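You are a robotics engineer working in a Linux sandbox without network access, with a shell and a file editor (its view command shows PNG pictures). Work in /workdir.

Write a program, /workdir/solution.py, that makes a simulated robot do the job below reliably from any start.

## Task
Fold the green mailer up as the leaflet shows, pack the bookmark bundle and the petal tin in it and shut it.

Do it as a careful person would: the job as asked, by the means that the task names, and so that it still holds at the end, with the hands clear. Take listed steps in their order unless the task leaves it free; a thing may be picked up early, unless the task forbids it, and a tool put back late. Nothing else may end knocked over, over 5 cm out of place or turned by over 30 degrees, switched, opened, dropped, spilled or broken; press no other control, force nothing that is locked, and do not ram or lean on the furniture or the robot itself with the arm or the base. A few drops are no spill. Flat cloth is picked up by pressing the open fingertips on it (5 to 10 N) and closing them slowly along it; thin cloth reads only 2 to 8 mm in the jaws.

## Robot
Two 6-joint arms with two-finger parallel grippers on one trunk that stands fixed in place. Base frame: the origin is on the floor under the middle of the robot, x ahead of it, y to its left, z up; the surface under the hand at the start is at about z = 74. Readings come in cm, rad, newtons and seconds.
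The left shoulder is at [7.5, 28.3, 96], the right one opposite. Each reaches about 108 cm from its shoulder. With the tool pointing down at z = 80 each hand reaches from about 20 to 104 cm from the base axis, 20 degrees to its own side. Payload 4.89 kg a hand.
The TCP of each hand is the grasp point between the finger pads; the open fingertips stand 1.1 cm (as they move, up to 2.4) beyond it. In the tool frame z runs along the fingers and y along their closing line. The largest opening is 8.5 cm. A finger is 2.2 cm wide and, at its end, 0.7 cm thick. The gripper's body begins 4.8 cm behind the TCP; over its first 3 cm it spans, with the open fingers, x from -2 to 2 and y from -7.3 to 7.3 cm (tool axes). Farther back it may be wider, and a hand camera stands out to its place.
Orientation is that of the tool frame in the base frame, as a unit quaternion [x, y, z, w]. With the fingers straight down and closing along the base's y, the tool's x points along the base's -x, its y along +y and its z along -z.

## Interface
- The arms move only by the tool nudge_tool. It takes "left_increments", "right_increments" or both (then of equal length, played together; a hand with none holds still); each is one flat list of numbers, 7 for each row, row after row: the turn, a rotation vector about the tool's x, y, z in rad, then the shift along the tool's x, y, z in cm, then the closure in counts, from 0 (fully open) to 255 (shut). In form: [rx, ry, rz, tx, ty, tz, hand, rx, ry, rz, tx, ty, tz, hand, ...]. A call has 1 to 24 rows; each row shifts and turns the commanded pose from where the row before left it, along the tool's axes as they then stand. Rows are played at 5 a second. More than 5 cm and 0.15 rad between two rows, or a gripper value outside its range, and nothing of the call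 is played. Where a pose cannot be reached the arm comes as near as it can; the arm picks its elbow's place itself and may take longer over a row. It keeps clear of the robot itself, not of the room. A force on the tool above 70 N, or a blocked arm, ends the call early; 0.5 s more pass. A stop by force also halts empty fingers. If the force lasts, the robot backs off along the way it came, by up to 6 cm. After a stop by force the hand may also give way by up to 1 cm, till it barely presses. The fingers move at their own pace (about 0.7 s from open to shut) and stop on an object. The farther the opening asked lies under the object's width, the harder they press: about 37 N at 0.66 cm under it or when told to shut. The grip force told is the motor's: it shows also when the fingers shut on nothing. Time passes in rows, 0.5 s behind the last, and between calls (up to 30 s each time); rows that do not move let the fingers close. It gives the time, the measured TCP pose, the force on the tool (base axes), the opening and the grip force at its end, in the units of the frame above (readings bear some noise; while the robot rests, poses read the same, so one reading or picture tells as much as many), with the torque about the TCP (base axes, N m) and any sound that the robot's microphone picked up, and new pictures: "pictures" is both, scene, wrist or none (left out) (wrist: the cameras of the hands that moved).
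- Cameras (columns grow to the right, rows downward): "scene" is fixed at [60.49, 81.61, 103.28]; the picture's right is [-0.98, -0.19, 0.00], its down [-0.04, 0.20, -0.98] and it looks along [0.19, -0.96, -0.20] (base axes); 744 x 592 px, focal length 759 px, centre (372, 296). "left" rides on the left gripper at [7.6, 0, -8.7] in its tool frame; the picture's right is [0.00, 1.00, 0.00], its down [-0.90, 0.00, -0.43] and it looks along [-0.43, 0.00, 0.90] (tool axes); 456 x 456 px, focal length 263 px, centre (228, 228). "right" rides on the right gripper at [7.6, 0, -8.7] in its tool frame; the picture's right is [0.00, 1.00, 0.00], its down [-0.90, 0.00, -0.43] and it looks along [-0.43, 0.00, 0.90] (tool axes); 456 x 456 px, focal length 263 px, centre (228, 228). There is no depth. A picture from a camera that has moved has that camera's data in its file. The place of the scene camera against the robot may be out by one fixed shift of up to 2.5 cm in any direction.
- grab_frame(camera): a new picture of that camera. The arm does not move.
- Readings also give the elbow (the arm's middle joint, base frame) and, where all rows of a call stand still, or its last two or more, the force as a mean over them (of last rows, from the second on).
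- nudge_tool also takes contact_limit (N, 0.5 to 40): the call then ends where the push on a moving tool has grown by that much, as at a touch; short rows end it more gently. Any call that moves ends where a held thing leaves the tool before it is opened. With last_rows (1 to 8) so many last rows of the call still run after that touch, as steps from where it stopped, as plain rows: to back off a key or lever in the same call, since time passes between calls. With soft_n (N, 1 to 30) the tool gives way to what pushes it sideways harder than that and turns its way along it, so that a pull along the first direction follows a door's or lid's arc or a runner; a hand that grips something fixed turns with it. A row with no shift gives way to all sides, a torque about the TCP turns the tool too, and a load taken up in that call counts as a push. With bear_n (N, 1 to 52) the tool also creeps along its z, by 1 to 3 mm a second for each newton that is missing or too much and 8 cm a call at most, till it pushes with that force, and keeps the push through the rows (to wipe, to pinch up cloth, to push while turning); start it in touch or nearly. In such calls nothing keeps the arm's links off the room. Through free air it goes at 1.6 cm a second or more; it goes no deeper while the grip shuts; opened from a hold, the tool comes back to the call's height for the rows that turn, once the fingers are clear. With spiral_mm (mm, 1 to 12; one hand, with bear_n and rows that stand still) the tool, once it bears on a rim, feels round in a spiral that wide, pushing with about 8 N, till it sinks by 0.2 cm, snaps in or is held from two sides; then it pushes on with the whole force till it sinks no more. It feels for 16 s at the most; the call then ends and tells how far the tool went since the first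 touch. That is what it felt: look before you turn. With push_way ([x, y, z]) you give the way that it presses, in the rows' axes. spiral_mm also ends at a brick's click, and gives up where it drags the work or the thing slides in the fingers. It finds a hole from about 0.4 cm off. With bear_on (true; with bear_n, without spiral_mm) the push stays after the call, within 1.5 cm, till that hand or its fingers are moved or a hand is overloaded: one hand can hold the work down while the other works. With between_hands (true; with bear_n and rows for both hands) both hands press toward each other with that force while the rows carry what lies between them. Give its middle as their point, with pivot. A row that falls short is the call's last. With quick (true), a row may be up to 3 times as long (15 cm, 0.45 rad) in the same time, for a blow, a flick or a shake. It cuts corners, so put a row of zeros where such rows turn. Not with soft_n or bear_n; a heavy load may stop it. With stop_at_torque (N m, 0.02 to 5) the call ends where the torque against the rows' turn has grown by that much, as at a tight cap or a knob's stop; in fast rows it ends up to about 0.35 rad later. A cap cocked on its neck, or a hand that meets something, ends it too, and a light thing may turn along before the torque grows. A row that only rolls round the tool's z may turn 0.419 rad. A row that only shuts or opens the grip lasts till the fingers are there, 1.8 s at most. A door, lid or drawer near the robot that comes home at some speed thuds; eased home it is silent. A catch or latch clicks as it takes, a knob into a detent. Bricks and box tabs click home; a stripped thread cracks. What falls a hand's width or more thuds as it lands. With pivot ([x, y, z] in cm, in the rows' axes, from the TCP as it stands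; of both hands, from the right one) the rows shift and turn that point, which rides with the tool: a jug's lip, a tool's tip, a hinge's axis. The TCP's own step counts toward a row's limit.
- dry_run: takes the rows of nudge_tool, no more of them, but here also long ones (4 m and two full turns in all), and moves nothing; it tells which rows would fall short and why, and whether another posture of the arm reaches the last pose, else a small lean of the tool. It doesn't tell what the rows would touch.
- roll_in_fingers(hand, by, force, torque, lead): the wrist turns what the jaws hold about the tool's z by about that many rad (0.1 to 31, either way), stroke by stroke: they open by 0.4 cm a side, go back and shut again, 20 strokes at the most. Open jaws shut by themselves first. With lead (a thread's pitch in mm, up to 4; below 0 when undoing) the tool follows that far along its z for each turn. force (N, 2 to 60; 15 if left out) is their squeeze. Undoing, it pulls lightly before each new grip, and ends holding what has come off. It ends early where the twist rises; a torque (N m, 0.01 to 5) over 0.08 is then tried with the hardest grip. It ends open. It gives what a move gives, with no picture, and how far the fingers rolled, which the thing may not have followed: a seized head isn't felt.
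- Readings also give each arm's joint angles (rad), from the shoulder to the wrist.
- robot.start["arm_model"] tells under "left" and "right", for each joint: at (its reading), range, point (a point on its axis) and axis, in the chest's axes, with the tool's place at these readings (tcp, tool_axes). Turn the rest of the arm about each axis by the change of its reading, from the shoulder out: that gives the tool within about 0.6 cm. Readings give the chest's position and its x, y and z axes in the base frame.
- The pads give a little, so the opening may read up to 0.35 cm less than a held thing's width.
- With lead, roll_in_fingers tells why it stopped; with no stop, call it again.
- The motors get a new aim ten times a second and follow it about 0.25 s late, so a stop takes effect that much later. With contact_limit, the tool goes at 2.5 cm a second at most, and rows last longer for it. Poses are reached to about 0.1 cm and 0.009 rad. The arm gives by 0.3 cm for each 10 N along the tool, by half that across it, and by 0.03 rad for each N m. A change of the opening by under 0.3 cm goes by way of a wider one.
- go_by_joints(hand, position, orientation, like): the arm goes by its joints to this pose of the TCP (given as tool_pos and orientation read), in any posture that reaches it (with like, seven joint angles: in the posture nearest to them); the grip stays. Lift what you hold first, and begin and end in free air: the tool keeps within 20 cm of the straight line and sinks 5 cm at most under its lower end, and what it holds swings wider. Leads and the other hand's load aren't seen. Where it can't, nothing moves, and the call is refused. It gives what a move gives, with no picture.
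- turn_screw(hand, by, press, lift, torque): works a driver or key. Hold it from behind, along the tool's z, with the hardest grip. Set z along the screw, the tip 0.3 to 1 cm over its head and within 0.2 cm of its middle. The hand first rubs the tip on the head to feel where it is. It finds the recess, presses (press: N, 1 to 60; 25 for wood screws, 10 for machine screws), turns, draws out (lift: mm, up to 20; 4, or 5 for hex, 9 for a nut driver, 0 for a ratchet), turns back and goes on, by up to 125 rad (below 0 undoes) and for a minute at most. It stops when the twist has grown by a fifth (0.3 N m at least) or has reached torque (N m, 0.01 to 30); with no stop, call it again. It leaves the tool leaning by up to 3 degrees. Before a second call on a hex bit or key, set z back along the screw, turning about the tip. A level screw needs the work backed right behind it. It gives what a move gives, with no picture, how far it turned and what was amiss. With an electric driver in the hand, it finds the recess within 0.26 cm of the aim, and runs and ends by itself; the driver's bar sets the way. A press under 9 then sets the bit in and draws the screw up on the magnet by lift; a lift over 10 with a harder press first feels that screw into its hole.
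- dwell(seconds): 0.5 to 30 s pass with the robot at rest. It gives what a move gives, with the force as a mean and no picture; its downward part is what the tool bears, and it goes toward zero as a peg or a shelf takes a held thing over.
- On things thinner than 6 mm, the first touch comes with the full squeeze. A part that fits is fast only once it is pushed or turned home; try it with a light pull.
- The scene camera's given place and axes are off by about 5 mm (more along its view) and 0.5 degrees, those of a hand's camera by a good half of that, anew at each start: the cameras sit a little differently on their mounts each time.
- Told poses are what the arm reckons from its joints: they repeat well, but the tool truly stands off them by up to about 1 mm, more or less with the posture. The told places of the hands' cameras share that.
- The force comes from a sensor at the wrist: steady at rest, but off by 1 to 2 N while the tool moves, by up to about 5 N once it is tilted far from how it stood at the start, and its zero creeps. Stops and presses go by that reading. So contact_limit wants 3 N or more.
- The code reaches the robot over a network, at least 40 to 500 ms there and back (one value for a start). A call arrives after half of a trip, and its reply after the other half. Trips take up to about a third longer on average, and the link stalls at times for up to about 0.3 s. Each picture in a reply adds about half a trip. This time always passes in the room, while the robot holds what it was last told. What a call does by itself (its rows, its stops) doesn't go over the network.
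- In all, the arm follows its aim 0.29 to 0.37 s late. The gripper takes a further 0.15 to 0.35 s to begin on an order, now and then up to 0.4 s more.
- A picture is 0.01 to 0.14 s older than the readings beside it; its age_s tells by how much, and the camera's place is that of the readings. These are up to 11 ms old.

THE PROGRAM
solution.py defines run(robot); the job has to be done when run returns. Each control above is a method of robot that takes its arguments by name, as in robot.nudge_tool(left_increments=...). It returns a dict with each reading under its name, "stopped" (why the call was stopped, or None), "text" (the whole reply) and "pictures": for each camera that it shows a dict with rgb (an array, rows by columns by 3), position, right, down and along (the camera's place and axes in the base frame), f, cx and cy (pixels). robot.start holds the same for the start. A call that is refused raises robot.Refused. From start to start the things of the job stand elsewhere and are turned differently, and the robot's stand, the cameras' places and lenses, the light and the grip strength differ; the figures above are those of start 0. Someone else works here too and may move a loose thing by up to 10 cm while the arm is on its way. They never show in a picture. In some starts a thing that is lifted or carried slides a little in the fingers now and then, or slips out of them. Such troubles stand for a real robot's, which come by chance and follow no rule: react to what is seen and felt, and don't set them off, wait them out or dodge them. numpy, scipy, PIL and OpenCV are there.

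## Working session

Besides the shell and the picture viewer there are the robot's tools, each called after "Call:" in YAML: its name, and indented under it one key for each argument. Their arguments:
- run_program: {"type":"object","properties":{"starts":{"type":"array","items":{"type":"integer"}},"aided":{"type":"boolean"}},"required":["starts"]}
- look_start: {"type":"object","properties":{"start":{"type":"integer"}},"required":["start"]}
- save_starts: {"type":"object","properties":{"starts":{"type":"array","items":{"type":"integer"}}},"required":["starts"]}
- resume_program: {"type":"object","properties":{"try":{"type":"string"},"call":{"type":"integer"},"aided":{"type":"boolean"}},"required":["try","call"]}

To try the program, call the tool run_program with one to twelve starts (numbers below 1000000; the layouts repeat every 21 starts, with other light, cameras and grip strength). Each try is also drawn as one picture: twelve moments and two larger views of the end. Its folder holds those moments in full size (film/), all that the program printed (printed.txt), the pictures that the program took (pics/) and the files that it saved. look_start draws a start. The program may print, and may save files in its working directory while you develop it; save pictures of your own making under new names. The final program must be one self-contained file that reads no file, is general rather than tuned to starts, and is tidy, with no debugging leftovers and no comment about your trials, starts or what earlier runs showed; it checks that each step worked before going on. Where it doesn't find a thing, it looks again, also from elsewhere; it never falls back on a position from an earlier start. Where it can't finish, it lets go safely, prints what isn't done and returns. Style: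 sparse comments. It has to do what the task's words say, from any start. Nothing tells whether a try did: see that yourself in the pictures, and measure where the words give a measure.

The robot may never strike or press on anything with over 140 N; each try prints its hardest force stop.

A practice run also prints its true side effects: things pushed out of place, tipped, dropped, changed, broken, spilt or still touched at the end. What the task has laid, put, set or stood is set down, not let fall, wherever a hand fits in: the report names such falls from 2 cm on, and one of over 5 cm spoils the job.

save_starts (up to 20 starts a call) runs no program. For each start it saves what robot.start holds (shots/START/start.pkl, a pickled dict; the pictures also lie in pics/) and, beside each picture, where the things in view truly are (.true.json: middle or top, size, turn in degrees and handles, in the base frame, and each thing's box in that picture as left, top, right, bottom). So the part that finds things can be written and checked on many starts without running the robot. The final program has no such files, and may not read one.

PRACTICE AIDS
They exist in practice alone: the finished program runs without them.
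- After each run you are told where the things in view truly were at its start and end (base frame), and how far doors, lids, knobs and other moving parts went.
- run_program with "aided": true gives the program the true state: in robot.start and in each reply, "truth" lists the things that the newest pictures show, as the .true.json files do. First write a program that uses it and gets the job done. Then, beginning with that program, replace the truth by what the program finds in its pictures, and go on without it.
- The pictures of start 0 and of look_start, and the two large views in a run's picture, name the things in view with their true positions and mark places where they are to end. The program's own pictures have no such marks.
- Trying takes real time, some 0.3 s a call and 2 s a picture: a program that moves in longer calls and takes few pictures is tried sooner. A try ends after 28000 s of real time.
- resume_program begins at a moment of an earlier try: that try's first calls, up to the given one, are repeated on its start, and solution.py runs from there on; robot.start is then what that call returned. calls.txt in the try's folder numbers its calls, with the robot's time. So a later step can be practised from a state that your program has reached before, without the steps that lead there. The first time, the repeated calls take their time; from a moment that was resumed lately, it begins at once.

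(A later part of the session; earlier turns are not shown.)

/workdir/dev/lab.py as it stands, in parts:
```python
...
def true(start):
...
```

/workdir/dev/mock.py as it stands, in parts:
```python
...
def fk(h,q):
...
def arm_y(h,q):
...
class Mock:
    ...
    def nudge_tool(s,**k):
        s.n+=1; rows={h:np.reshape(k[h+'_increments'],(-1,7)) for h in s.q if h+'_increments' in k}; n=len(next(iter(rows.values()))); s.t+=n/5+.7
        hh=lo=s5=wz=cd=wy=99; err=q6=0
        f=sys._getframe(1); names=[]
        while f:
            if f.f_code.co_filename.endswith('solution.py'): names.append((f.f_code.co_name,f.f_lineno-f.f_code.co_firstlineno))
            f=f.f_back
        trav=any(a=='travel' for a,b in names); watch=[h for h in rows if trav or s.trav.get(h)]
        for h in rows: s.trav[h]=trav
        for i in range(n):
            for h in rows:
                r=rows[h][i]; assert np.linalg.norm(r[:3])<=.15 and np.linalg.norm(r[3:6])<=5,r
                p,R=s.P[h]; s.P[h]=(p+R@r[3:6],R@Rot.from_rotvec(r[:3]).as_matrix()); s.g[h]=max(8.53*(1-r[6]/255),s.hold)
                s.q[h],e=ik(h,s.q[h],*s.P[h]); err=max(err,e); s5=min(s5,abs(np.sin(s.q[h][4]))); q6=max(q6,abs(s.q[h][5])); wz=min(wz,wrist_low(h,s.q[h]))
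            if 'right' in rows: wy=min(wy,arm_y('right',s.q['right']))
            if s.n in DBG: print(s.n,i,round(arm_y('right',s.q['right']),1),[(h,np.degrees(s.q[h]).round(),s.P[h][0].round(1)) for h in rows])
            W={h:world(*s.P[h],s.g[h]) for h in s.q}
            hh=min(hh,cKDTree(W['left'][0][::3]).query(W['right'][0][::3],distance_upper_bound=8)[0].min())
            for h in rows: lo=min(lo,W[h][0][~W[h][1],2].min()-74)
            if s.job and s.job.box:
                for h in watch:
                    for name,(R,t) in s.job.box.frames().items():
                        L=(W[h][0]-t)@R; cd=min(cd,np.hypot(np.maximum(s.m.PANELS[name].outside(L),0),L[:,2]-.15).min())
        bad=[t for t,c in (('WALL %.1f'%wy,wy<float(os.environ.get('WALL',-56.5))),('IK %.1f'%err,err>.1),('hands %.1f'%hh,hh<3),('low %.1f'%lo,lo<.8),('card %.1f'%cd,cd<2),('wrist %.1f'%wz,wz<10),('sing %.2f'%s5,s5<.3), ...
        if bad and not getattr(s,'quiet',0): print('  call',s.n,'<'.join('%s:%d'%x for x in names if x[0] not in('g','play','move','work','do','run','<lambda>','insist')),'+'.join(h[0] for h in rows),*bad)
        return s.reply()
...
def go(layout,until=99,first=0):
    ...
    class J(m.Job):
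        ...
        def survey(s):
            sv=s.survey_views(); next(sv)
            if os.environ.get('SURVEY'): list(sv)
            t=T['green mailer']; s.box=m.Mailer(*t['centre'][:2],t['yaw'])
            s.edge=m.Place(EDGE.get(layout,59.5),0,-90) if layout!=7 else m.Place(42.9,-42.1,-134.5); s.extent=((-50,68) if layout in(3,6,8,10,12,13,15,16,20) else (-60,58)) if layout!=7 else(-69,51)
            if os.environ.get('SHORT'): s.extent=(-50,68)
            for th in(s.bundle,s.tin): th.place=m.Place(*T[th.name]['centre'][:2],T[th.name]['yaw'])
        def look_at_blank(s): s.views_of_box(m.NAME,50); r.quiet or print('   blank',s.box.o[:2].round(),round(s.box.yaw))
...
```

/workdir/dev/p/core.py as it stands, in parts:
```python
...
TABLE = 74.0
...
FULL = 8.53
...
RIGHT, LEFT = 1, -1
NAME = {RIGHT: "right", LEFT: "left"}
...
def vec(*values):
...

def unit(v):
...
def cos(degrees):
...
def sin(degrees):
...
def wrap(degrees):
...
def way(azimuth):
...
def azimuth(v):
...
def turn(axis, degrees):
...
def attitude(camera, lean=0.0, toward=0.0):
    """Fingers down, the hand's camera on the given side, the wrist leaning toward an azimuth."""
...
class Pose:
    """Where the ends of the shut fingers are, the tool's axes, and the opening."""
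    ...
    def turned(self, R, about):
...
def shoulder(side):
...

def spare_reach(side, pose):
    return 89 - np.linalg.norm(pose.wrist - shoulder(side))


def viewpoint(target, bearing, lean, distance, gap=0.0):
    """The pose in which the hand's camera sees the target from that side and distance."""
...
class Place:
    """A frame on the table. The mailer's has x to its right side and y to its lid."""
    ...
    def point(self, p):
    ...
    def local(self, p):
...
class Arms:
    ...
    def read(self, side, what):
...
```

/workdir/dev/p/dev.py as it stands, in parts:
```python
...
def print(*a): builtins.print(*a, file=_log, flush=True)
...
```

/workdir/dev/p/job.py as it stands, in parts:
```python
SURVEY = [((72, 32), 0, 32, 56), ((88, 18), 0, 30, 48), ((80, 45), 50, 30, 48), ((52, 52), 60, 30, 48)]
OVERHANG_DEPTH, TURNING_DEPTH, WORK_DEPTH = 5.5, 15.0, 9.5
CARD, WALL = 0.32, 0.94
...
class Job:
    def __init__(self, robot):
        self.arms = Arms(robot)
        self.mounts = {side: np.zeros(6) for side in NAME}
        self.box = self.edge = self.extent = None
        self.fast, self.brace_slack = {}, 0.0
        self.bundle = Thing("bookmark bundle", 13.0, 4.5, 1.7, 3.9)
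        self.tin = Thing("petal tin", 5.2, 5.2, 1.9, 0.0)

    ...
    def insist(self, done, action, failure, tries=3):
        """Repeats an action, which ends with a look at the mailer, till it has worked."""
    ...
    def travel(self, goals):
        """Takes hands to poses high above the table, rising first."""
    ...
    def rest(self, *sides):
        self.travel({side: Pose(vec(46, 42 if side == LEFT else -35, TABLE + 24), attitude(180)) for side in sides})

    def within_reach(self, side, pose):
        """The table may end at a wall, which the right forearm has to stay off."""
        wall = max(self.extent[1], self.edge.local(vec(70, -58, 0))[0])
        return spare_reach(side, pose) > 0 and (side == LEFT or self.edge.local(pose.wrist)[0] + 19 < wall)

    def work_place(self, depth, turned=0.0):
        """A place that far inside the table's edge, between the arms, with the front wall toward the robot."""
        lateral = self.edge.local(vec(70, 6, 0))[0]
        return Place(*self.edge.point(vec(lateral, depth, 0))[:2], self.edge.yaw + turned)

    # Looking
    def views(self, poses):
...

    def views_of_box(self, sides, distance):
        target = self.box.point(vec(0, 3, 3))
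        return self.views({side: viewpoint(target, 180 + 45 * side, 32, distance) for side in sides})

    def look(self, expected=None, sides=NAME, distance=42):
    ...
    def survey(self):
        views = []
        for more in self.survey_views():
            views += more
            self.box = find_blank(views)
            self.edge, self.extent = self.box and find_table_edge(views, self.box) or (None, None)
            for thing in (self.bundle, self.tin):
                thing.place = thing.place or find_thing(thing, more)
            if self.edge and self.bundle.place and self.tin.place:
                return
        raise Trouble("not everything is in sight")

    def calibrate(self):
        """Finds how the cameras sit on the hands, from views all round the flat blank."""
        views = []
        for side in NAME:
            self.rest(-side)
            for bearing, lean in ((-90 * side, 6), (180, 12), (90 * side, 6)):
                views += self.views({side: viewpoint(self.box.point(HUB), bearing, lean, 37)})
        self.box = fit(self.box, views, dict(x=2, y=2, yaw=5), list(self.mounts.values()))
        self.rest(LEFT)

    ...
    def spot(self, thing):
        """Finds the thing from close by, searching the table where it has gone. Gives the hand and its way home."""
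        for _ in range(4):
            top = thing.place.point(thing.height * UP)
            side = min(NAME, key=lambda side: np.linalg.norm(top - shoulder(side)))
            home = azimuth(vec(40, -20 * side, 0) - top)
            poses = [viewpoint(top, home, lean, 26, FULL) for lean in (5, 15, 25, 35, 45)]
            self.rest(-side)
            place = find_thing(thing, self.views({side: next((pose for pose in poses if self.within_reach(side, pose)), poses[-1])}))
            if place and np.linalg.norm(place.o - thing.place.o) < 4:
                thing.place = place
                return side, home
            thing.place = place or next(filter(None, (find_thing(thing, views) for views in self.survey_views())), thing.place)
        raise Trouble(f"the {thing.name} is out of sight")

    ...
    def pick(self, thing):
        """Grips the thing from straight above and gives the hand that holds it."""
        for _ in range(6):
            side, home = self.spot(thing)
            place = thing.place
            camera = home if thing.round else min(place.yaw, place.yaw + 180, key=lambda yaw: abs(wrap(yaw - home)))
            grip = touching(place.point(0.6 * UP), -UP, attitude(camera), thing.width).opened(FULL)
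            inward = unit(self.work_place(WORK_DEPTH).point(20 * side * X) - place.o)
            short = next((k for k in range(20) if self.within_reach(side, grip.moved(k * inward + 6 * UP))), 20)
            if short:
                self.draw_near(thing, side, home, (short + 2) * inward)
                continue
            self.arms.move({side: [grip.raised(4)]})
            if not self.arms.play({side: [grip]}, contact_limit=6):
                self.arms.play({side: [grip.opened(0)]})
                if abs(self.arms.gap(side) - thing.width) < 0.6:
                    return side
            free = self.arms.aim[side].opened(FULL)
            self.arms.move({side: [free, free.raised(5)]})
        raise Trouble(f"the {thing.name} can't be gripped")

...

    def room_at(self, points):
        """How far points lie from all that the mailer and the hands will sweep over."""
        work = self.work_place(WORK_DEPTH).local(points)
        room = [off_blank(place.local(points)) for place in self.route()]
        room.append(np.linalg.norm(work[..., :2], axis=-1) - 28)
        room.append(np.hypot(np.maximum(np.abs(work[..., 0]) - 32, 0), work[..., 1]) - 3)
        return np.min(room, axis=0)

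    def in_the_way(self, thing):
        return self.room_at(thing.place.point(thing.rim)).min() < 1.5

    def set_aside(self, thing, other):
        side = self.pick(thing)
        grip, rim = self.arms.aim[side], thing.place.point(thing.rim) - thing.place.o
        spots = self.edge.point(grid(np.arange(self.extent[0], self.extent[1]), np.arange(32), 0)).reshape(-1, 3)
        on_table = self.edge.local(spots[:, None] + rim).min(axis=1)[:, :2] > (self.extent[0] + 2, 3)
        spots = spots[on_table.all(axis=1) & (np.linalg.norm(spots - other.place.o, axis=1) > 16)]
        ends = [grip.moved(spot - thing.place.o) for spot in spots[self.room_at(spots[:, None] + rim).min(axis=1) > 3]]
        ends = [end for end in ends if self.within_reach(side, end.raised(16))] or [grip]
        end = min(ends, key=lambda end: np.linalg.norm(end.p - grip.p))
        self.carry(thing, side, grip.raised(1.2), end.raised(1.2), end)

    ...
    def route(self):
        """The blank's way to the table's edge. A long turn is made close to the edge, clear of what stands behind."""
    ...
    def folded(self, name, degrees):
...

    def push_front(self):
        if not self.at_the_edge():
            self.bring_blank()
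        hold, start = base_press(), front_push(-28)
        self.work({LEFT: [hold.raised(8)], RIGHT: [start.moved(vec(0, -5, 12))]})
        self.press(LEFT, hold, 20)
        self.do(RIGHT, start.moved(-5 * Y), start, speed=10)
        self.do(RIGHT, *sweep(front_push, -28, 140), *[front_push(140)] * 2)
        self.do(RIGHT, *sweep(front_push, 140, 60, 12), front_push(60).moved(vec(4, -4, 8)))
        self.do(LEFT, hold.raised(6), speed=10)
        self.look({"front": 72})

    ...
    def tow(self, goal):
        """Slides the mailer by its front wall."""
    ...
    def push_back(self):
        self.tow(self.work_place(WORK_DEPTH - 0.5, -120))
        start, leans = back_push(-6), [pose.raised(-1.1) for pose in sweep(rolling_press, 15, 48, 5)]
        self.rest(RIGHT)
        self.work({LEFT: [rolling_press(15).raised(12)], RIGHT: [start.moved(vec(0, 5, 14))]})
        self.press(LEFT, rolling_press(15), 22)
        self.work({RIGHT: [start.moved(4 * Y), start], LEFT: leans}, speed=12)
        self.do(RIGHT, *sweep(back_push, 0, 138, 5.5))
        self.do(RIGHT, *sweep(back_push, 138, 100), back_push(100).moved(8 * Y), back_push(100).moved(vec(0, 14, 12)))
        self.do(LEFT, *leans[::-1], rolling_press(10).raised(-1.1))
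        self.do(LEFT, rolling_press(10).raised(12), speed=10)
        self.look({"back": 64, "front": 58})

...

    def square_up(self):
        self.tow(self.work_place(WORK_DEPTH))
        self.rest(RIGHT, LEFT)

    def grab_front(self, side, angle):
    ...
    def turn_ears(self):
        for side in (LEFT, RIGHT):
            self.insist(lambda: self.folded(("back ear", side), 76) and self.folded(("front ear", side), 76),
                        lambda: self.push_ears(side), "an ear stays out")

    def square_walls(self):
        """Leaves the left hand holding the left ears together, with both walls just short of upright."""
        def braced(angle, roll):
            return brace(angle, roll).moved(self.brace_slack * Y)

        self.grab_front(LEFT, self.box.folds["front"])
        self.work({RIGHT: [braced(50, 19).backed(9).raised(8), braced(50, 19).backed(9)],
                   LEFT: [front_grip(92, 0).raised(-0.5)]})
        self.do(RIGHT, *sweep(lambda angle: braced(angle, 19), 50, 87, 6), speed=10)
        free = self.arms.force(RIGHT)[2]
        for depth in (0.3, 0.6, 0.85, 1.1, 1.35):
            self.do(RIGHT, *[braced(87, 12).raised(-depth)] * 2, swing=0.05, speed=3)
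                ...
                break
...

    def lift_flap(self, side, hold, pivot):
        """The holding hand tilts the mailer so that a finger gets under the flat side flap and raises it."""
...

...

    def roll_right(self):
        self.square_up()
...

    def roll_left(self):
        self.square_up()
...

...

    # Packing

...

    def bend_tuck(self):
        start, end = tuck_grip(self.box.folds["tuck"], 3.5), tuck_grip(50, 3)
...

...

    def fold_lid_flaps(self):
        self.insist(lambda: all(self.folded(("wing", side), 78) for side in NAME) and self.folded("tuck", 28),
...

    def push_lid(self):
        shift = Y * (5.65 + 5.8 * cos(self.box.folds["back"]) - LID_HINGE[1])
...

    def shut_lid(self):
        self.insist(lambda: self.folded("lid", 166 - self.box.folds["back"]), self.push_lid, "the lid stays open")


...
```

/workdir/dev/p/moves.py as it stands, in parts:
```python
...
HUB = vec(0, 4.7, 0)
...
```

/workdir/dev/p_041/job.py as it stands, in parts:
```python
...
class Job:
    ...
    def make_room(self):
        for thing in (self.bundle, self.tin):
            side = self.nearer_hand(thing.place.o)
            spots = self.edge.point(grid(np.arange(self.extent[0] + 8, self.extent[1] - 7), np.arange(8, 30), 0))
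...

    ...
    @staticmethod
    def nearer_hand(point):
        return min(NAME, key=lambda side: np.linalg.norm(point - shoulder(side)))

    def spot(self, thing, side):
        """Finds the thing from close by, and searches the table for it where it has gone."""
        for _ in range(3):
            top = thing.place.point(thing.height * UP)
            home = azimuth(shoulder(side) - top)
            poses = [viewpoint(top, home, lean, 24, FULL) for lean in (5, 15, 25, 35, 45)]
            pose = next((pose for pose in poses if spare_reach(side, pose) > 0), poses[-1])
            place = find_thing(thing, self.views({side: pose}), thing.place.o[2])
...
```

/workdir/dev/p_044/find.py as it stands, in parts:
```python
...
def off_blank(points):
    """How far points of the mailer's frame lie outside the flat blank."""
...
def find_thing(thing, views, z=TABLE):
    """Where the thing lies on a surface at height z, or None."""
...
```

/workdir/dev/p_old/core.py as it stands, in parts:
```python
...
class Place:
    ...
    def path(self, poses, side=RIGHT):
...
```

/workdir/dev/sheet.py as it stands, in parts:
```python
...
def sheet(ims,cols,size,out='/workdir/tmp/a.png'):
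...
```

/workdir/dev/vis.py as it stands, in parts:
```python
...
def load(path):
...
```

```bash
cd /workdir; python3 - <<'E'
import glob,json,os,sys
sys.path.insert(0,'dev')
import cv2
from sheet import sheet
ims=[]
for d in sorted(glob.glob('runs/050*')):
    L=[json.load(open(f)) for f in sorted(glob.glob(d+'/look_*.json'))]
    L=[{k:v for k,v in l['v']} for l in L]
    l=[x for x in L if x['name']=='pack'][-1]
    T={k:{a:b for a,b in v['v']} for k,v in l['truth']['v']}
    print(d[-7:], len([x for x in L if x['name']=='pack']), [(k,[round(a-b,1) for a,b in zip(T[k]['centre'],T['mailer']['centre'])],T[k].get('tilt')) for k in ('bookmark bundle','petal tin') if k in T])
    n=l['shots'][-1]['v'][0]
    fs=sorted(glob.glob(d+'/pics/*_left.png'))
    m=cv2.imread(fs[-3])[0:250,100:350]; cv2.putText(m,d[-2:],(5,240),0,.7,(0,255,255),2); ims.append(m)
sheet(ims,5,220)
E
```

```text
start25 2 [('bookmark bundle', [0.1, 0.3, 1.0], 0), ('petal tin', [0.2, -0.1, 2.8], 0)]
start30 3 [('bookmark bundle', [0.2, -0.4, 1.0], 0), ('petal tin', [0.0, 0.0, 2.8], 0)]
start32 2 [('bookmark bundle', [0.4, 0.3, 1.0], 0), ('petal tin', [0.1, 0.0, 2.8], 0)]
start33 2 [('bookmark bundle', [0.2, 0.0, 1.0], 0), ('petal tin', [-0.1, 0.0, 2.8], 0)]
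start39 2 [('bookmark bundle', [0.1, 0.2, 1.0], 0), ('petal tin', [0.0, -0.1, 2.8], 0)]
start40 3 [('bookmark bundle', [0.2, 0.1, 1.0], 0), ('petal tin', [-0.1, 0.0, 2.8], 0)]
start42 2 [('bookmark bundle', [0.0, 0.3, 1.0], 0), ('petal tin', [0.0, 0.0, 2.8], 0)]
start48 2 [('bookmark bundle', [0.3, 0.1, 1.0], 0), ('petal tin', [0.0, -0.1, 2.8], 0)]
start58 2 [('bookmark bundle', [0.2, 0.0, 1.0], 0), ('petal tin', [0.5, 0.0, 2.8], 0)]
start66 2 [('bookmark bundle', [0.2, 0.3, 1.0], 0), ('petal tin', [-0.1, 0.0, 2.8], 0)]
```

View /workdir/tmp/a.png

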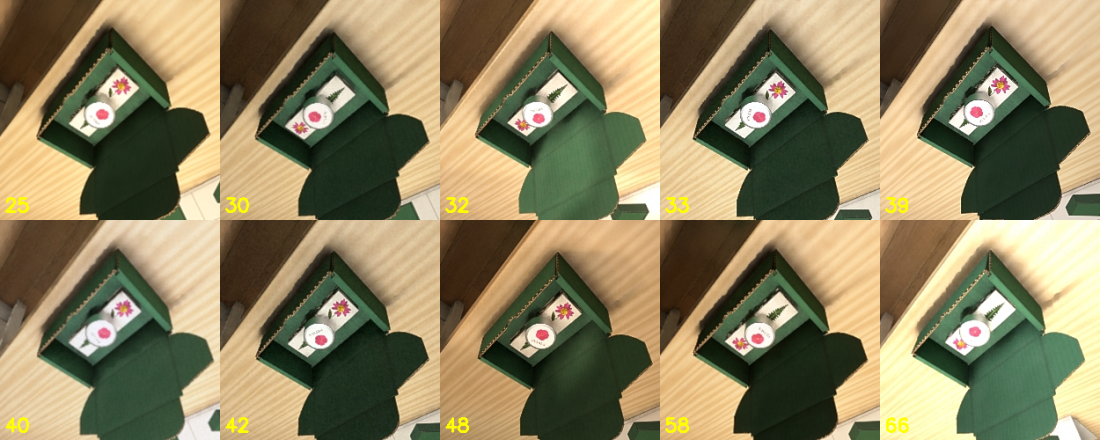

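```bash
cd /workdir; dev/logs 048_start49 . 220; ls runs/048_start49/pics/*.png | tr '\n' ' '; python3 dev/sheet.py 3 400 runs/048_start49/pics/000_*.png runs/048_start49/pics/00[2-7]_*.png
```

```text
== 048_start49
#15 33s spot bundle [95.78 -26.51] 56 err [0.18 0.09] 0
#15 33s draw_near 1 173.5379248394728 [-4.99 0.33 0]
#21 45s spot bundle [91.16 -26.17] 58 err [0.16 0.03] 0
#30 70s spot bundle [48.77 -45.79] 59 err [0.17 -0.29] 1
#33 75s blank M 66.8 -42.4 -98 | err 0.17 0.68 -0.2 
#38 90s cage (([17., 8]), 0) (([-16., -7]), 1) to [78.33 -19.43] -123
#41 94s blank M 77.7 -19.6 -120 | err -0.32 -0.08 -0.5 
#45 104s cage (([17., 8]), 0) (([-16., -8]), 0) to [80.9 -13.6] -128
#48 107s blank M 80.9 -13.9 -127 | err -0.31 -0.09 0.4 
#52 116s cage (([17., 8]), 0) (([-16., -7]), 1) to [82.02 -11.71] -129
#55 120s blank M 82.0 -11.9 -129 | err -0.27 -0.12 0.0 
#59 129s cage (([17., 8]), 0) (([-16., -7]), 1) to [83.06 -9.78] -132
#62 132s blank M 83.1 -9.9 -132 | err -0.29 -0.17 0.0 
 #71 NOTE left hand out of reach, approached as far as the arm can: row 15 (row 15: joint 3 at its end (1 is at the shoulder); short by 1.2 cm and 0.017 rad)
#71 156s TROUBLE Setback('out of reach') move:235 < travel:868 < views:886 < calibrate:935 < calibrate:1451 < bring_blank:1092 < run:1463
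runs/048_start49/pics/000_left.png runs/048_start49/pics/000_right.png runs/048_start49/pics/000_scene.png runs/048_start49/pics/002_right.png runs/048_start49/pics/003_left.png runs/048_start49/pics/006_right.png runs/048_start49/pics/007_left.png runs/048_start49/pics/010_right.png runs/048_start49/pics/011_left.png runs/048_start49/pics/014_right.png runs/048_start49/pics/015_left.png runs/048_start49/pics/019_right.png runs/048_start49/pics/027_right.png runs/048_start49/pics/039_right.png runs/048_start49/pics/042_right.png runs/048_start49/pics/043_left.png runs/048_start49/pics/053_right.png runs/048_start49/pics/054_left.png runs/048_start49/pics/062_right.png runs/048_start49/pics/063_left.png runs/048_start49/pics/071_right.png runs/048_start49/pics/072_left.png runs/048_start49/pics/079_right.png runs/048_start49/pics/080_left.png runs/048_start49/pics/084_right.png runs/048_start49/pics/086_right.png runs/048_start49/pics/089_right.png 
```

View /workdir/tmp/a.png

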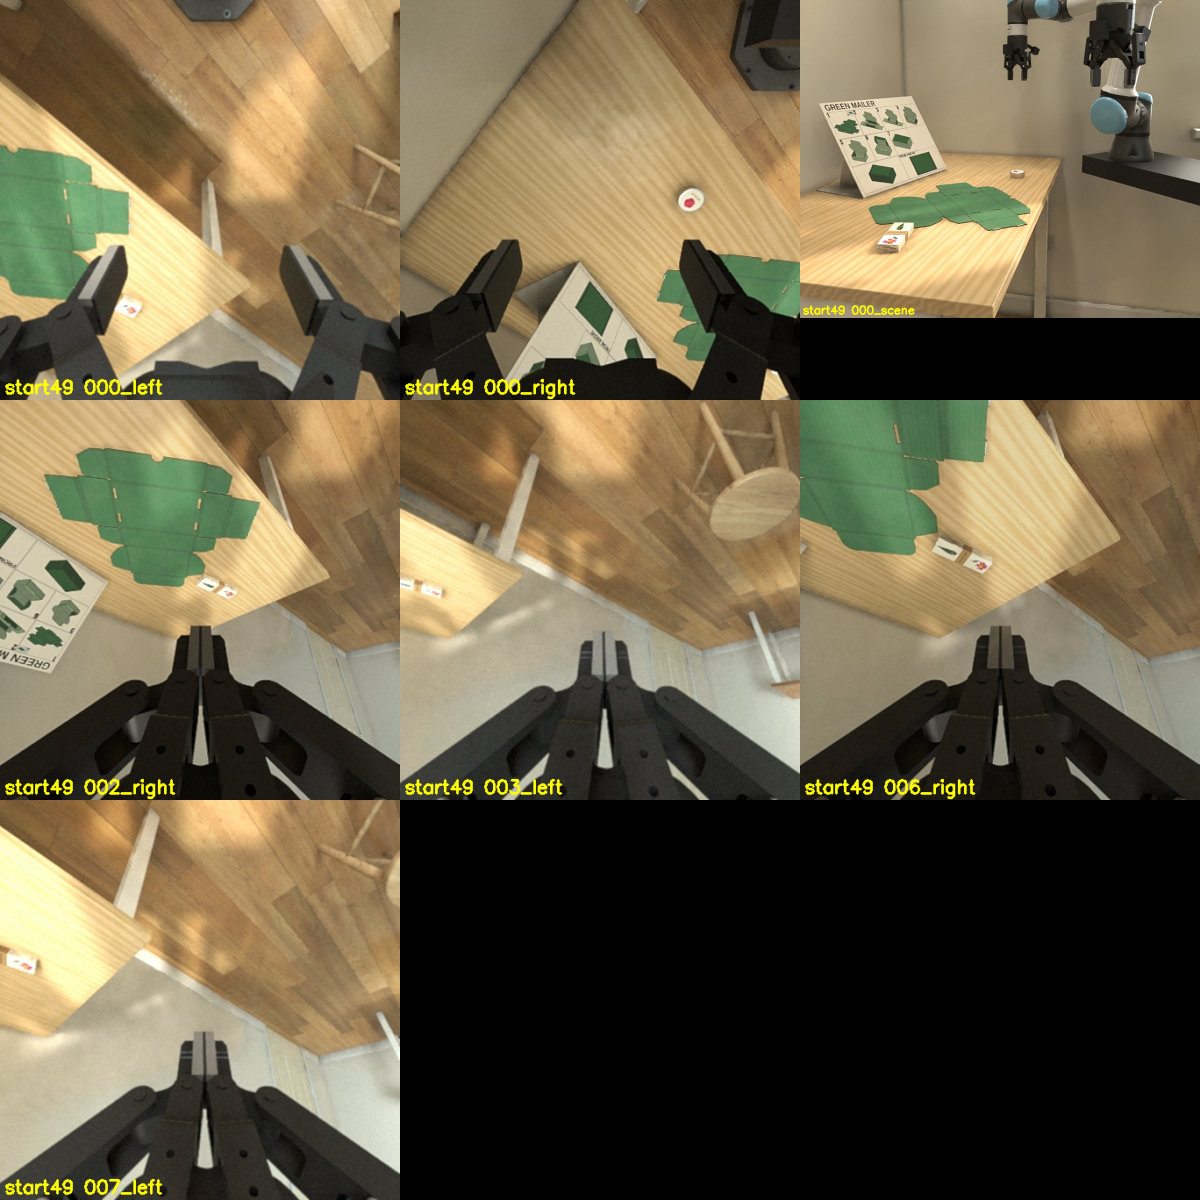

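View /workdir/runs/048_start49/film.png

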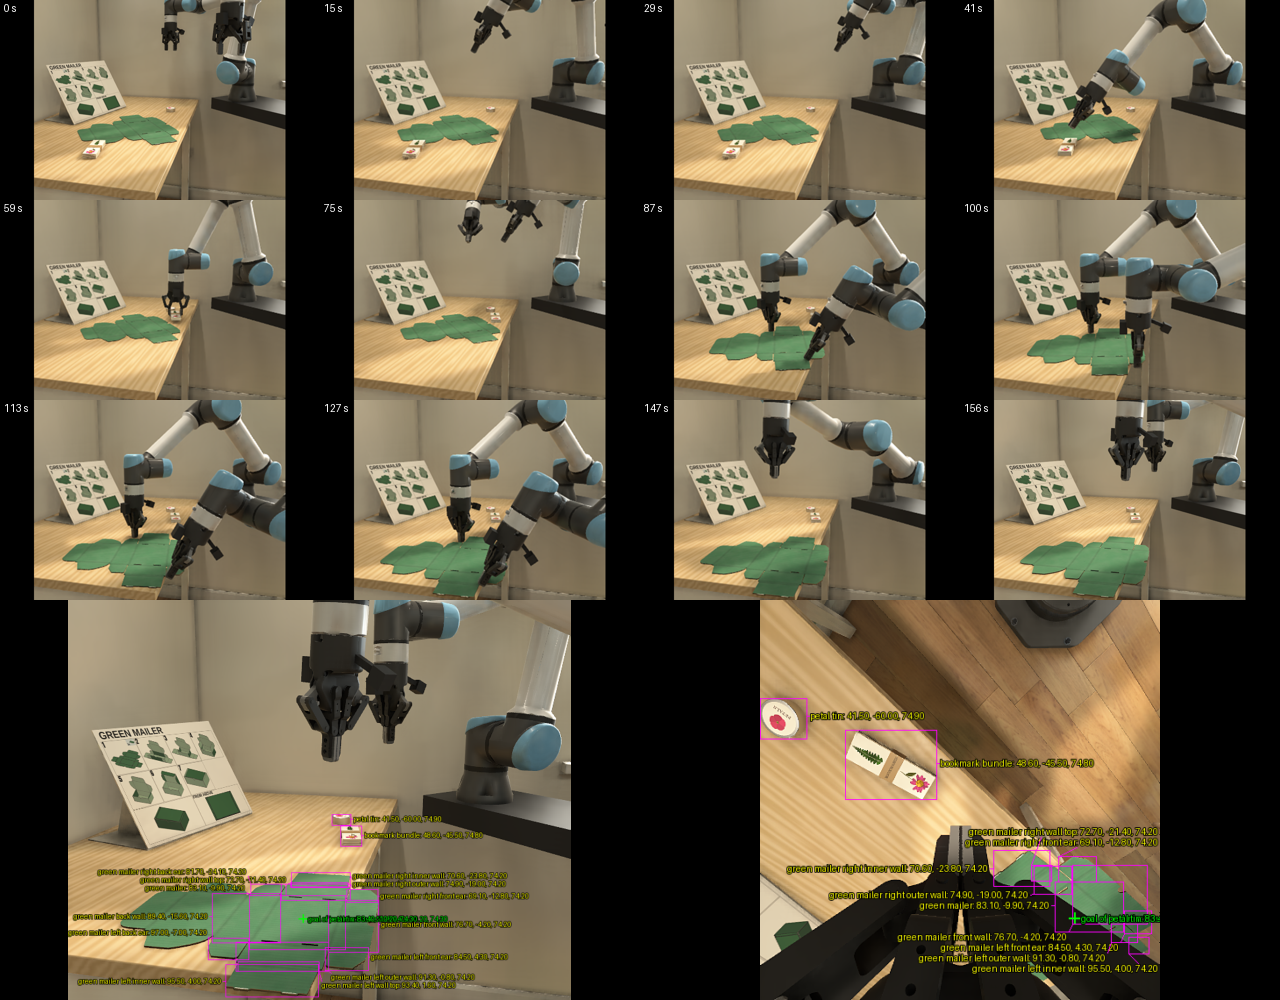

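```bash
cd /workdir; cp -r dev/p dev/p_050; python3 - <<'E'
import json
for l in (7,0,3,16):
    T={}
    for k in('scene','left','right'): T.update({x['name']:x for x in json.load(open(f'shots/{l}/pics/000_{k}.true.json'))['things']})
    print(l,[(n,t) for n,t in T.items() if 'mailer' not in n and 'bundle' not in n and 'tin' not in n])
import pickle
S=pickle.load(open('shots/7/start.pkl','rb')); print(S['arm_model']['left']['range'])
E
python3 - <<'E'
import json,glob
for d in sorted(glob.glob('/workdir/runs/0[45]*/ck_1.json')):
    s=dict((k,v) for k,v in json.load(open(d))['state']['v'])
    e=s.get('edge')
    if e:
        e=dict(e['v']['v']); print(d.split('/')[3], int(d.split('start')[1].split('/')[0])%21, [round(x,1) for x in e['o']['v'][:2]], round(e['yaw'],1), s['extent']['v'], end=' | ')
E
```

```text
7 []
0 []
3 []
16 []
[[-2.96706, 2.96706], [-1.65806, 1.95477], [0.0, 0.0], [0.03491, 2.86234], [-1.15192, 4.76475], [-2.96706, 2.96706], [-3.05433, 3.05433]]
041_start21 0 [59.9, -0.0] -90.0 [-60.0, 58.0] | 041_start22 1 [59.2, -0.0] -90.0 [-60.0, 57.0] | 041_start23 2 [64.3, -0.2] -90.2 [-60.0, 58.0] | 041_start24 3 [59.7, -0.0] -90.0 [-50.0, 61.0] | 041_start29 8 [60.0, 0.4] -89.6 [-49.0, 61.0] | 041_start4 4 [59.2, 1.4] -88.6 [-42.0, 60.0] | 044_start21 0 [60.0, -0.0] -90.0 [-60.0, 58.0] | 044_start23 2 [64.3, -0.1] -90.1 [-60.0, 58.0] | 044_start24 3 [59.5, 0.2] -89.8 [-50.0, 68.0] | 044_start26 5 [59.8, -0.3] -90.3 [-60.0, 58.0] | 044_start27 6 [60.0, 0.6] -89.4 [-45.0, 60.0] | 044_start29 8 [59.8, 0.7] -89.3 [-67.0, 69.0] | 045_start23 2 [64.3, -0.1] -90.1 [-60.0, 58.0] | 045_start37 16 [64.8, 0.5] -89.6 [-54.0, 64.0] | 046_start44 2 [64.2, -0.2] -90.2 [-60.0, 58.0] | 046_start45 3 [59.5, 0.1] -89.9 [-49.0, 68.0] | 046_start47 5 [59.8, -0.3] -90.3 [-60.0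, 58.0] | 046_start50 8 [59.4, 0.5] -89.5 [-49.0, 69.0] | 046_start52 10 [64.5, 0.6] -89.5 [-53.0, 64.0] | 046_start54 12 [63.8, 0.8] -89.3 [-48.0, 61.0] | 048_start43 1 [59.4, -0.1] -90.0 [-60.0, 59.0] | 048_start49 7 [42.4, -42.1] -134.8 [-70.0, 33.0] | 048_start55 13 [58.9, 0.5] -89.5 [-48.0, 68.0] | 048_start56 14 [59.5, 0.9] -89.1 [-59.0, 60.0] | 048_start59 17 [59.8, 1.0] -89.0 [-58.0, 60.0] | 048_start62 20 [59.1, 0.3] -89.7 [-49.0, 68.0] | 049_start43 1 [59.4, -0.1] -90.0 [-60.0, 59.0] | 050_start25 4 [59.5, -0.0] -90.0 [-60.0, 59.0] | 050_start30 9 [59.7, 0.5] -89.5 [-59.0, 60.0] | 050_start32 11 [59.3, 0.5] -89.5 [-58.0, 59.0] | 050_start33 12 [64.7, 0.5] -89.6 [-49.0, 69.0] | 050_start39 18 [59.7, 1.1] -89.0 [-58.0, 60.0] | 050_start40 19 [60.0, 0.5] -89.5 [-59.0, 59.0] | 050_start42 0 [59.4, -1.1] -91.0 [-61.0, 57.0] | 050_start48 6 [59.6, -0.0] -90.0 [-59.0, 58.0] | 050_start58 16 [64.4, 0.7] -89.4 [-54.0, 64.0] | 050_start66 3 [59.0, -0.0] -90.0 [-49.0, 68.0] | 
```

```bash
cd /workdir; python3 - <<'E'
import json,numpy as np,cv2
ims=[]
for f in ('runs/048_start49/pics/000_scene','runs/050_start25/pics/000_scene','runs/050_start66/pics/000_scene'):
    c=json.load(open(f+'.json')); m=cv2.imread(f+'.png')
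    e={'49':(42.4,-42.1,-134.8),'25':(59.5,0,-90),'66':(59.5,0,-90)}[f.split('/')[1][-2:]]
    a=np.radians(e[2]); ex=np.array([np.cos(a),np.sin(a),0]); ey=np.array([-np.sin(a),np.cos(a),0])
    def px(l,d,z=0):
        p=np.array([e[0],e[1],74+z])+l*ex+d*ey-np.array(c['position']); A=np.array([c['right'],c['down'],c['along']]); q=A@p
        return (int(c['cx']+c['f']*q[0]/q[2]),int(c['cy']+c['f']*q[1]/q[2]))
    for d in range(0,71,10): cv2.line(m,px(-30,d),px(50,d),(255,0,0),1); cv2.putText(m,str(d),px(-30,d),0,.4,(255,0,0))
    for l in range(-30,51,10): cv2.line(m,px(l,0),px(l,70),(0,0,255),1); cv2.putText(m,str(l),px(l,0),0,.4,(0,0,255))
    ims.append(m[150:480,0:520])
cv2.imwrite('tmp/a.png',np.vstack(ims))
E
```

```text
(no output)
```

View /workdir/tmp/a.png

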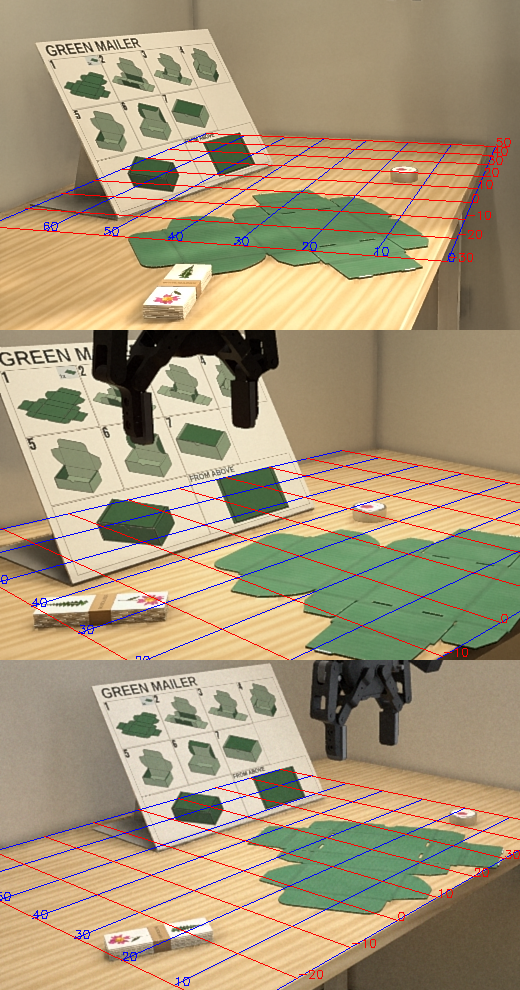

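```bash
cd /workdir; python3 - <<'E'
p='dev/p/job.py'; s=open(p).read()
def rep(a,b,n=1):
    global s
    assert s.count(a)==n,(a,s.count(a)); s=s.replace(a,b)
rep("""        self.box = self.edge = self.extent = None
""","""        self.box = self.edge = self.extent = self.bench = self.near = self.far = None
""")
rep("""        self.travel({side: Pose(vec(46, 42 if side == LEFT else -35, TABLE + 24), attitude(180)) for side in sides})
""","""        self.travel({side: self.bench.pose(Pose(vec(40, -23, 24), attitude(-90)), side) for side in sides})
""")
rep("""        wall = max(self.extent[1], self.edge.local(vec(70, -58, 0))[0])
""","""        wall = max(self.extent[1], self.edge.local(shoulder(RIGHT))[0] + 16)
""")
rep('''    def work_place(self, depth, turned=0.0):
        """A place that far inside the table's edge, between the arms, with the front wall toward the robot."""
        lateral = self.edge.local(vec(70, 6, 0))[0]
        return Place(*self.edge.point(vec(lateral, depth, 0))[:2], self.edge.yaw + turned)
''','''    def work_place(self, depth, yaw=None):
        """A place between the arms, that far inside the table's edge; square to the edge if no yaw is given."""
        lateral = self.edge.local(BETWEEN_ARMS)[0]
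        return Place(*self.edge.point(vec(lateral, depth, 0))[:2], self.edge.yaw if yaw is None else yaw)

    def choose_bench(self):
        """At a slanting table, the mailer's side is turned toward the arm that has farther to reach."""
        slant = wrap(self.edge.yaw + 90)
        self.bench = self.work_place(WORK_DEPTH + BD * abs(slant), -90 - BY * slant)
        self.near, self.far = (RIGHT, LEFT) if slant < -15 else (LEFT, RIGHT)
''')
rep("""OVERHANG_DEPTH, TURNING""","""BETWEEN_ARMS, BD, BY = vec(32, 6, 0), 0.035, 0.2
OVERHANG_DEPTH, TURNING""")
rep('''    def views_of_box(self, sides, distance):
        target = self.box.point(vec(0, 3, 3))
        return self.views({side: viewpoint(target, 180 + 45 * side, 32, distance) for side in sides})
''','''    def sight(self, side, target, *angle_and_distance):
        """A viewpoint, swung toward home as far as the arm needs."""
        pose, axis = viewpoint(target, *angle_and_distance), way(homeward(side, target) + 90)
        poses = [pose.turned(turn(axis, swing), target) for swing in range(0, 41, 5)]
        return next((pose for pose in poses if self.within_reach(side, pose)), poses[-1])

    def views_of_box(self, sides, distance):
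        target = self.box.point(vec(0, 3, 3))
        return self.views({side: self.sight(side, target, 180 + 45 * side, 32, distance) for side in sides})
''')
rep("""            if self.edge and self.bundle.place and self.tin.place:
                return
""","""            if self.edge and self.bundle.place and self.tin.place:
                return self.choose_bench()
""")
rep("""self.views({side: viewpoint(self.box.point(HUB), bearing, lean, 37)})""","""self.views({side: self.sight(side, self.box.point(HUB), bearing, lean, 37)})""")
rep('''        """Finds the thing from close by, searching the table where it has gone. Gives the hand and its way home."""
''','''        """Finds the thing from close by, searching the table where it has gone. Gives the nearer hand."""
''')
rep("""            side = min(NAME, key=lambda side: np.linalg.norm(top - shoulder(side)))
            home = azimuth(vec(40, -20 * side, 0) - top)
            poses = [viewpoint(top, home, lean, 26, FULL) for lean in (5, 15, 25, 35, 45)]
            self.rest(-side)
            place = find_thing(thing, self.views({side: next((pose for pose in poses if self.within_reach(side, pose)), poses[-1])}))
""","""            side = nearer_hand(top)
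            self.rest(-side)
            place = find_thing(thing, self.views({side: self.sight(side, top, homeward(side, top), 5, 26, FULL)}))
""")
rep("""                return side, home
""","""                return side
""")
rep("""            side, home = self.spot(thing)
            place = thing.place
""","""            side, place = self.spot(thing), thing.place
            home = homeward(side, place.o)
""")
rep("""unit(self.work_place(WORK_DEPTH).point(20 * side * X) - place.o)""","""unit(self.bench.point(20 * side * X) - place.o)""")
rep('''    def room_at(self, points):
        """How far points lie from all that the mailer and the hands will sweep over."""
        work = self.work_place(WORK_DEPTH).local(points)
        room = [off_blank(place.local(points)) for place in self.route()]
        room.append(np.linalg.norm(work[..., :2], axis=-1) - 28)
        room.append(np.hypot(np.maximum(np.abs(work[..., 0]) - 32, 0), work[..., 1]) - 3)
        return np.min(room, axis=0)

    def in_the_way(self, thing):
        return self.room_at(thing.place.point(thing.rim)).min() < 1.5
''','''    def room_at(self, points, side):
        """How far points lie from all that the mailer and the hands will sweep over, on that side of the bench."""
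        x, y, _ = np.moveaxis(self.bench.local(points), -1, 0)
        room = [off_blank(place.local(points)) for place in self.route()]
        return np.min(room + [np.hypot(x, y) - 28, np.hypot(np.maximum(side * x - 32, 0), y) - 3, side * x - 14], axis=0)

    def in_the_way(self, thing):
        return self.room_at(thing.place.point(thing.rim), nearer_hand(thing.place.o)).min() < 1.5
''')
rep("self.room_at(spots[:, None] + rim).min(axis=1)","self.room_at(spots[:, None] + rim, side).min(axis=1)")
a=s.index('    def push_front(self)'); b=s.index('    def square_up')
t=s[a:b].replace('LEFT','self.near').replace('RIGHT','self.far'); s=s[:a]+t+s[b:]
rep("""        self.tow(self.work_place(WORK_DEPTH - 0.5, -120))
""","""        overhang = azimuth(shoulder(self.far) - self.bench.o) + 23 * self.far
        self.tow(self.work_place(WORK_DEPTH - 0.5, overhang - 90))
""")
rep("self.tow(self.work_place(WORK_DEPTH))","self.tow(self.bench)",2)
rep("""        for side in (LEFT, RIGHT):
            self.insist(lambda: self.folded(("back ear", side)""","""        for side in (self.near, self.far):
            self.insist(lambda: self.folded(("back ear", side)""")
a=s.index('    def square_walls'); b=s.index('    def lift_flap')
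t=s[a:b].replace('LEFT','near').replace('RIGHT','far').replace("Leaves the left hand holding the left ears","Leaves the near hand holding its side's ears").replace("        self.grab_front(near, self.box","        near, far = self.near, self.far\n        self.grab_front(near, self.box"); s=s[:a]+t+s[b:]
a=s.index('    def roll_right'); b=s.index('    # Packing')
t=s[a:b].replace('LEFT','self.near').replace('RIGHT','self.far').replace('roll_right','roll_far_side').replace('roll_left','roll_near_side'); s=s[:a]+t+s[b:]
a=s.index('    def bend_tuck'); b=s.index('    def fold_lid_flaps')
t=s[a:b].replace('LEFT','self.near').replace('RIGHT','self.far'); s=s[:a]+t+s[b:]
a=s.index('    def push_lid(self'); b=s.index('    def shut_lid')
t=s[a:b].replace('LEFT','self.near').replace('RIGHT','self.far'); s=s[:a]+t+s[b:]
open(p,'w').write(s)
p='dev/p/core.py'; s=open(p).read()
rep('''def spare_reach(''','''def nearer_hand(point):
    return min(NAME, key=lambda side: np.linalg.norm(point - shoulder(side)))


def homeward(side, point):
    """The azimuth from a point to where that hand has most room."""
    return azimuth(vec(40, -20 * side, 0) - point)


def spare_reach(''')
open(p,'w').write(s)
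p='dev/mock.py'; s=open(p).read()
rep("if layout!=7 else(-69,51)","if layout!=7 else(-70,33)")
rep("m.Place(42.9,-42.1,-134.5)","m.Place(42.4,-42.1,-134.8)")
rep("""            for th in(s.bundle,s.tin): th.place""","""            for k in ('BD','BY'):
                if k in os.environ: setattr(m,k,float(os.environ[k]))
            if 'BX' in os.environ: m.BETWEEN_ARMS[0]=float(os.environ['BX'])
            s.choose_bench(); r.quiet or print('   bench',s.bench.o[:2].round(),round(s.bench.yaw))
            for th in(s.bundle,s.tin): th.place""")
rep("hh=lo=s5=wz=cd=wy=99","hh=lo=s5=wz=cd=wy=lf=q3=99")
rep("q6=max(q6,abs(s.q[h][5]));","q6=max(q6,abs(s.q[h][5])); q3=min(q3,s.q[h][2]);")
rep("""if 'right' in rows: wy=min(wy,arm_y('right',s.q['right']))""","""E=s.job.edge if s.job else None; turned=E and abs(E.yaw+90)>5
            if 'right' in rows and not turned: wy=min(wy,arm_y('right',s.q['right']))
            if 'right' in rows and turned: wy=min(wy,-10-max(E.local(o)[0] for o in fk('right',s.q['right'])[3])+0)""")
rep("""            for h in rows: lo=min""","""            for h in rows if E else ():
                L=E.local(W[h][0]); lf=min(lf,np.maximum.reduce([np.abs(L[:,0])-23,(44+.5*L[:,2]-L[:,1])*.9,L[:,2]-32]).min())
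            for h in rows: lo=min""")
rep("('IK %.1f'%err,err>.1),","('IK %.1f'%err,err>.1),('elbow %.0f'%np.degrees(q3),q3<.45),('leaflet %.1f'%lf,lf<3),")
open(p,'w').write(s)
E
cd dev; ./mk final; python3 mock.py 0 99 7
```

```text
   bench [ 69. -31.] -81
   draw (1, np.float64(173.23038047237605), array([-4.1803282 , -4.30405113,  0.        ]))
   carry bookmark bundle [ 91. -31.] [ 56. -71.]
   blank [ 68. -41.] -98
  call 19 slide_blank:16<bring_blank:6 l+r card 1.3
   blank [ 65. -27.] -135
  call 36 push_front:6<raise_front:1 l low -2.5 wrist 8.5
  call 37 push_front:7<raise_front:1 l hands 2.8 low -2.5 wrist 8.5
  call 38 push_front:7<raise_front:1 l hands 2.8
  call 39 push_front:8<raise_front:1 l hands 2.8
  call 45 pull:4<tow:13<push_back:2<raise_back:1 r card 0.1
  call 54 push_back:7<raise_back:1 l+r low -2.6
  call 55 push_back:8<raise_back:1 l low -0.4
  call 58 push_back:10<raise_back:1 r low 0.3
  call 63 pull:4<tow:13<square_up:1<push_ears:1<turn_ears:2 r card 0.1
  call 71 push_ears:6<turn_ears:2 r leaflet 2.9 card 0.1
  call 83 push_ears:6<turn_ears:2 l card 0.1
  call 95 square_walls:7<roll_far_side:2<roll_sides:2 l+r IK 10.4 wrist 2.7 sing 0.24 q6 175
  call 96 square_walls:9<roll_far_side:2<roll_sides:2 l IK 14.1 wrist 0.7 sing 0.25 q6 175
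  call 97 square_walls:12<roll_far_side:2<roll_sides:2 l wrist 1.4 q6 175
  call 98 square_walls:12<roll_far_side:2<roll_sides:2 l low 0.7 wrist 1.1 q6 171
  call 99 square_walls:12<roll_far_side:2<roll_sides:2 l low 0.4 wrist 0.9 q6 171
  call 100 square_walls:12<roll_far_side:2<roll_sides:2 l low 0.2 wrist 0.6 q6 171
  call 101 square_walls:12<roll_far_side:2<roll_sides:2 l low -0.1 wrist 0.4 q6 171
  call 107 square_walls:20<roll_far_side:2<roll_sides:2 l IK 2.6 wrist 1.3 q6 175
   carry bookmark bundle [ 56. -71.] [ 69. -31.]
   carry petal tin [ 42. -60.] [ 69. -31.]
  call 196 push_wing:4<push_lid_flaps:4<fold_lid_flaps:1 l card 1.9
  call 214 press:1<push_lid:4<shut_lid:1 l card 1.2
  call 216 push_lid:6<shut_lid:1 r card 0.8
layout 7 calls 222 time 600
```

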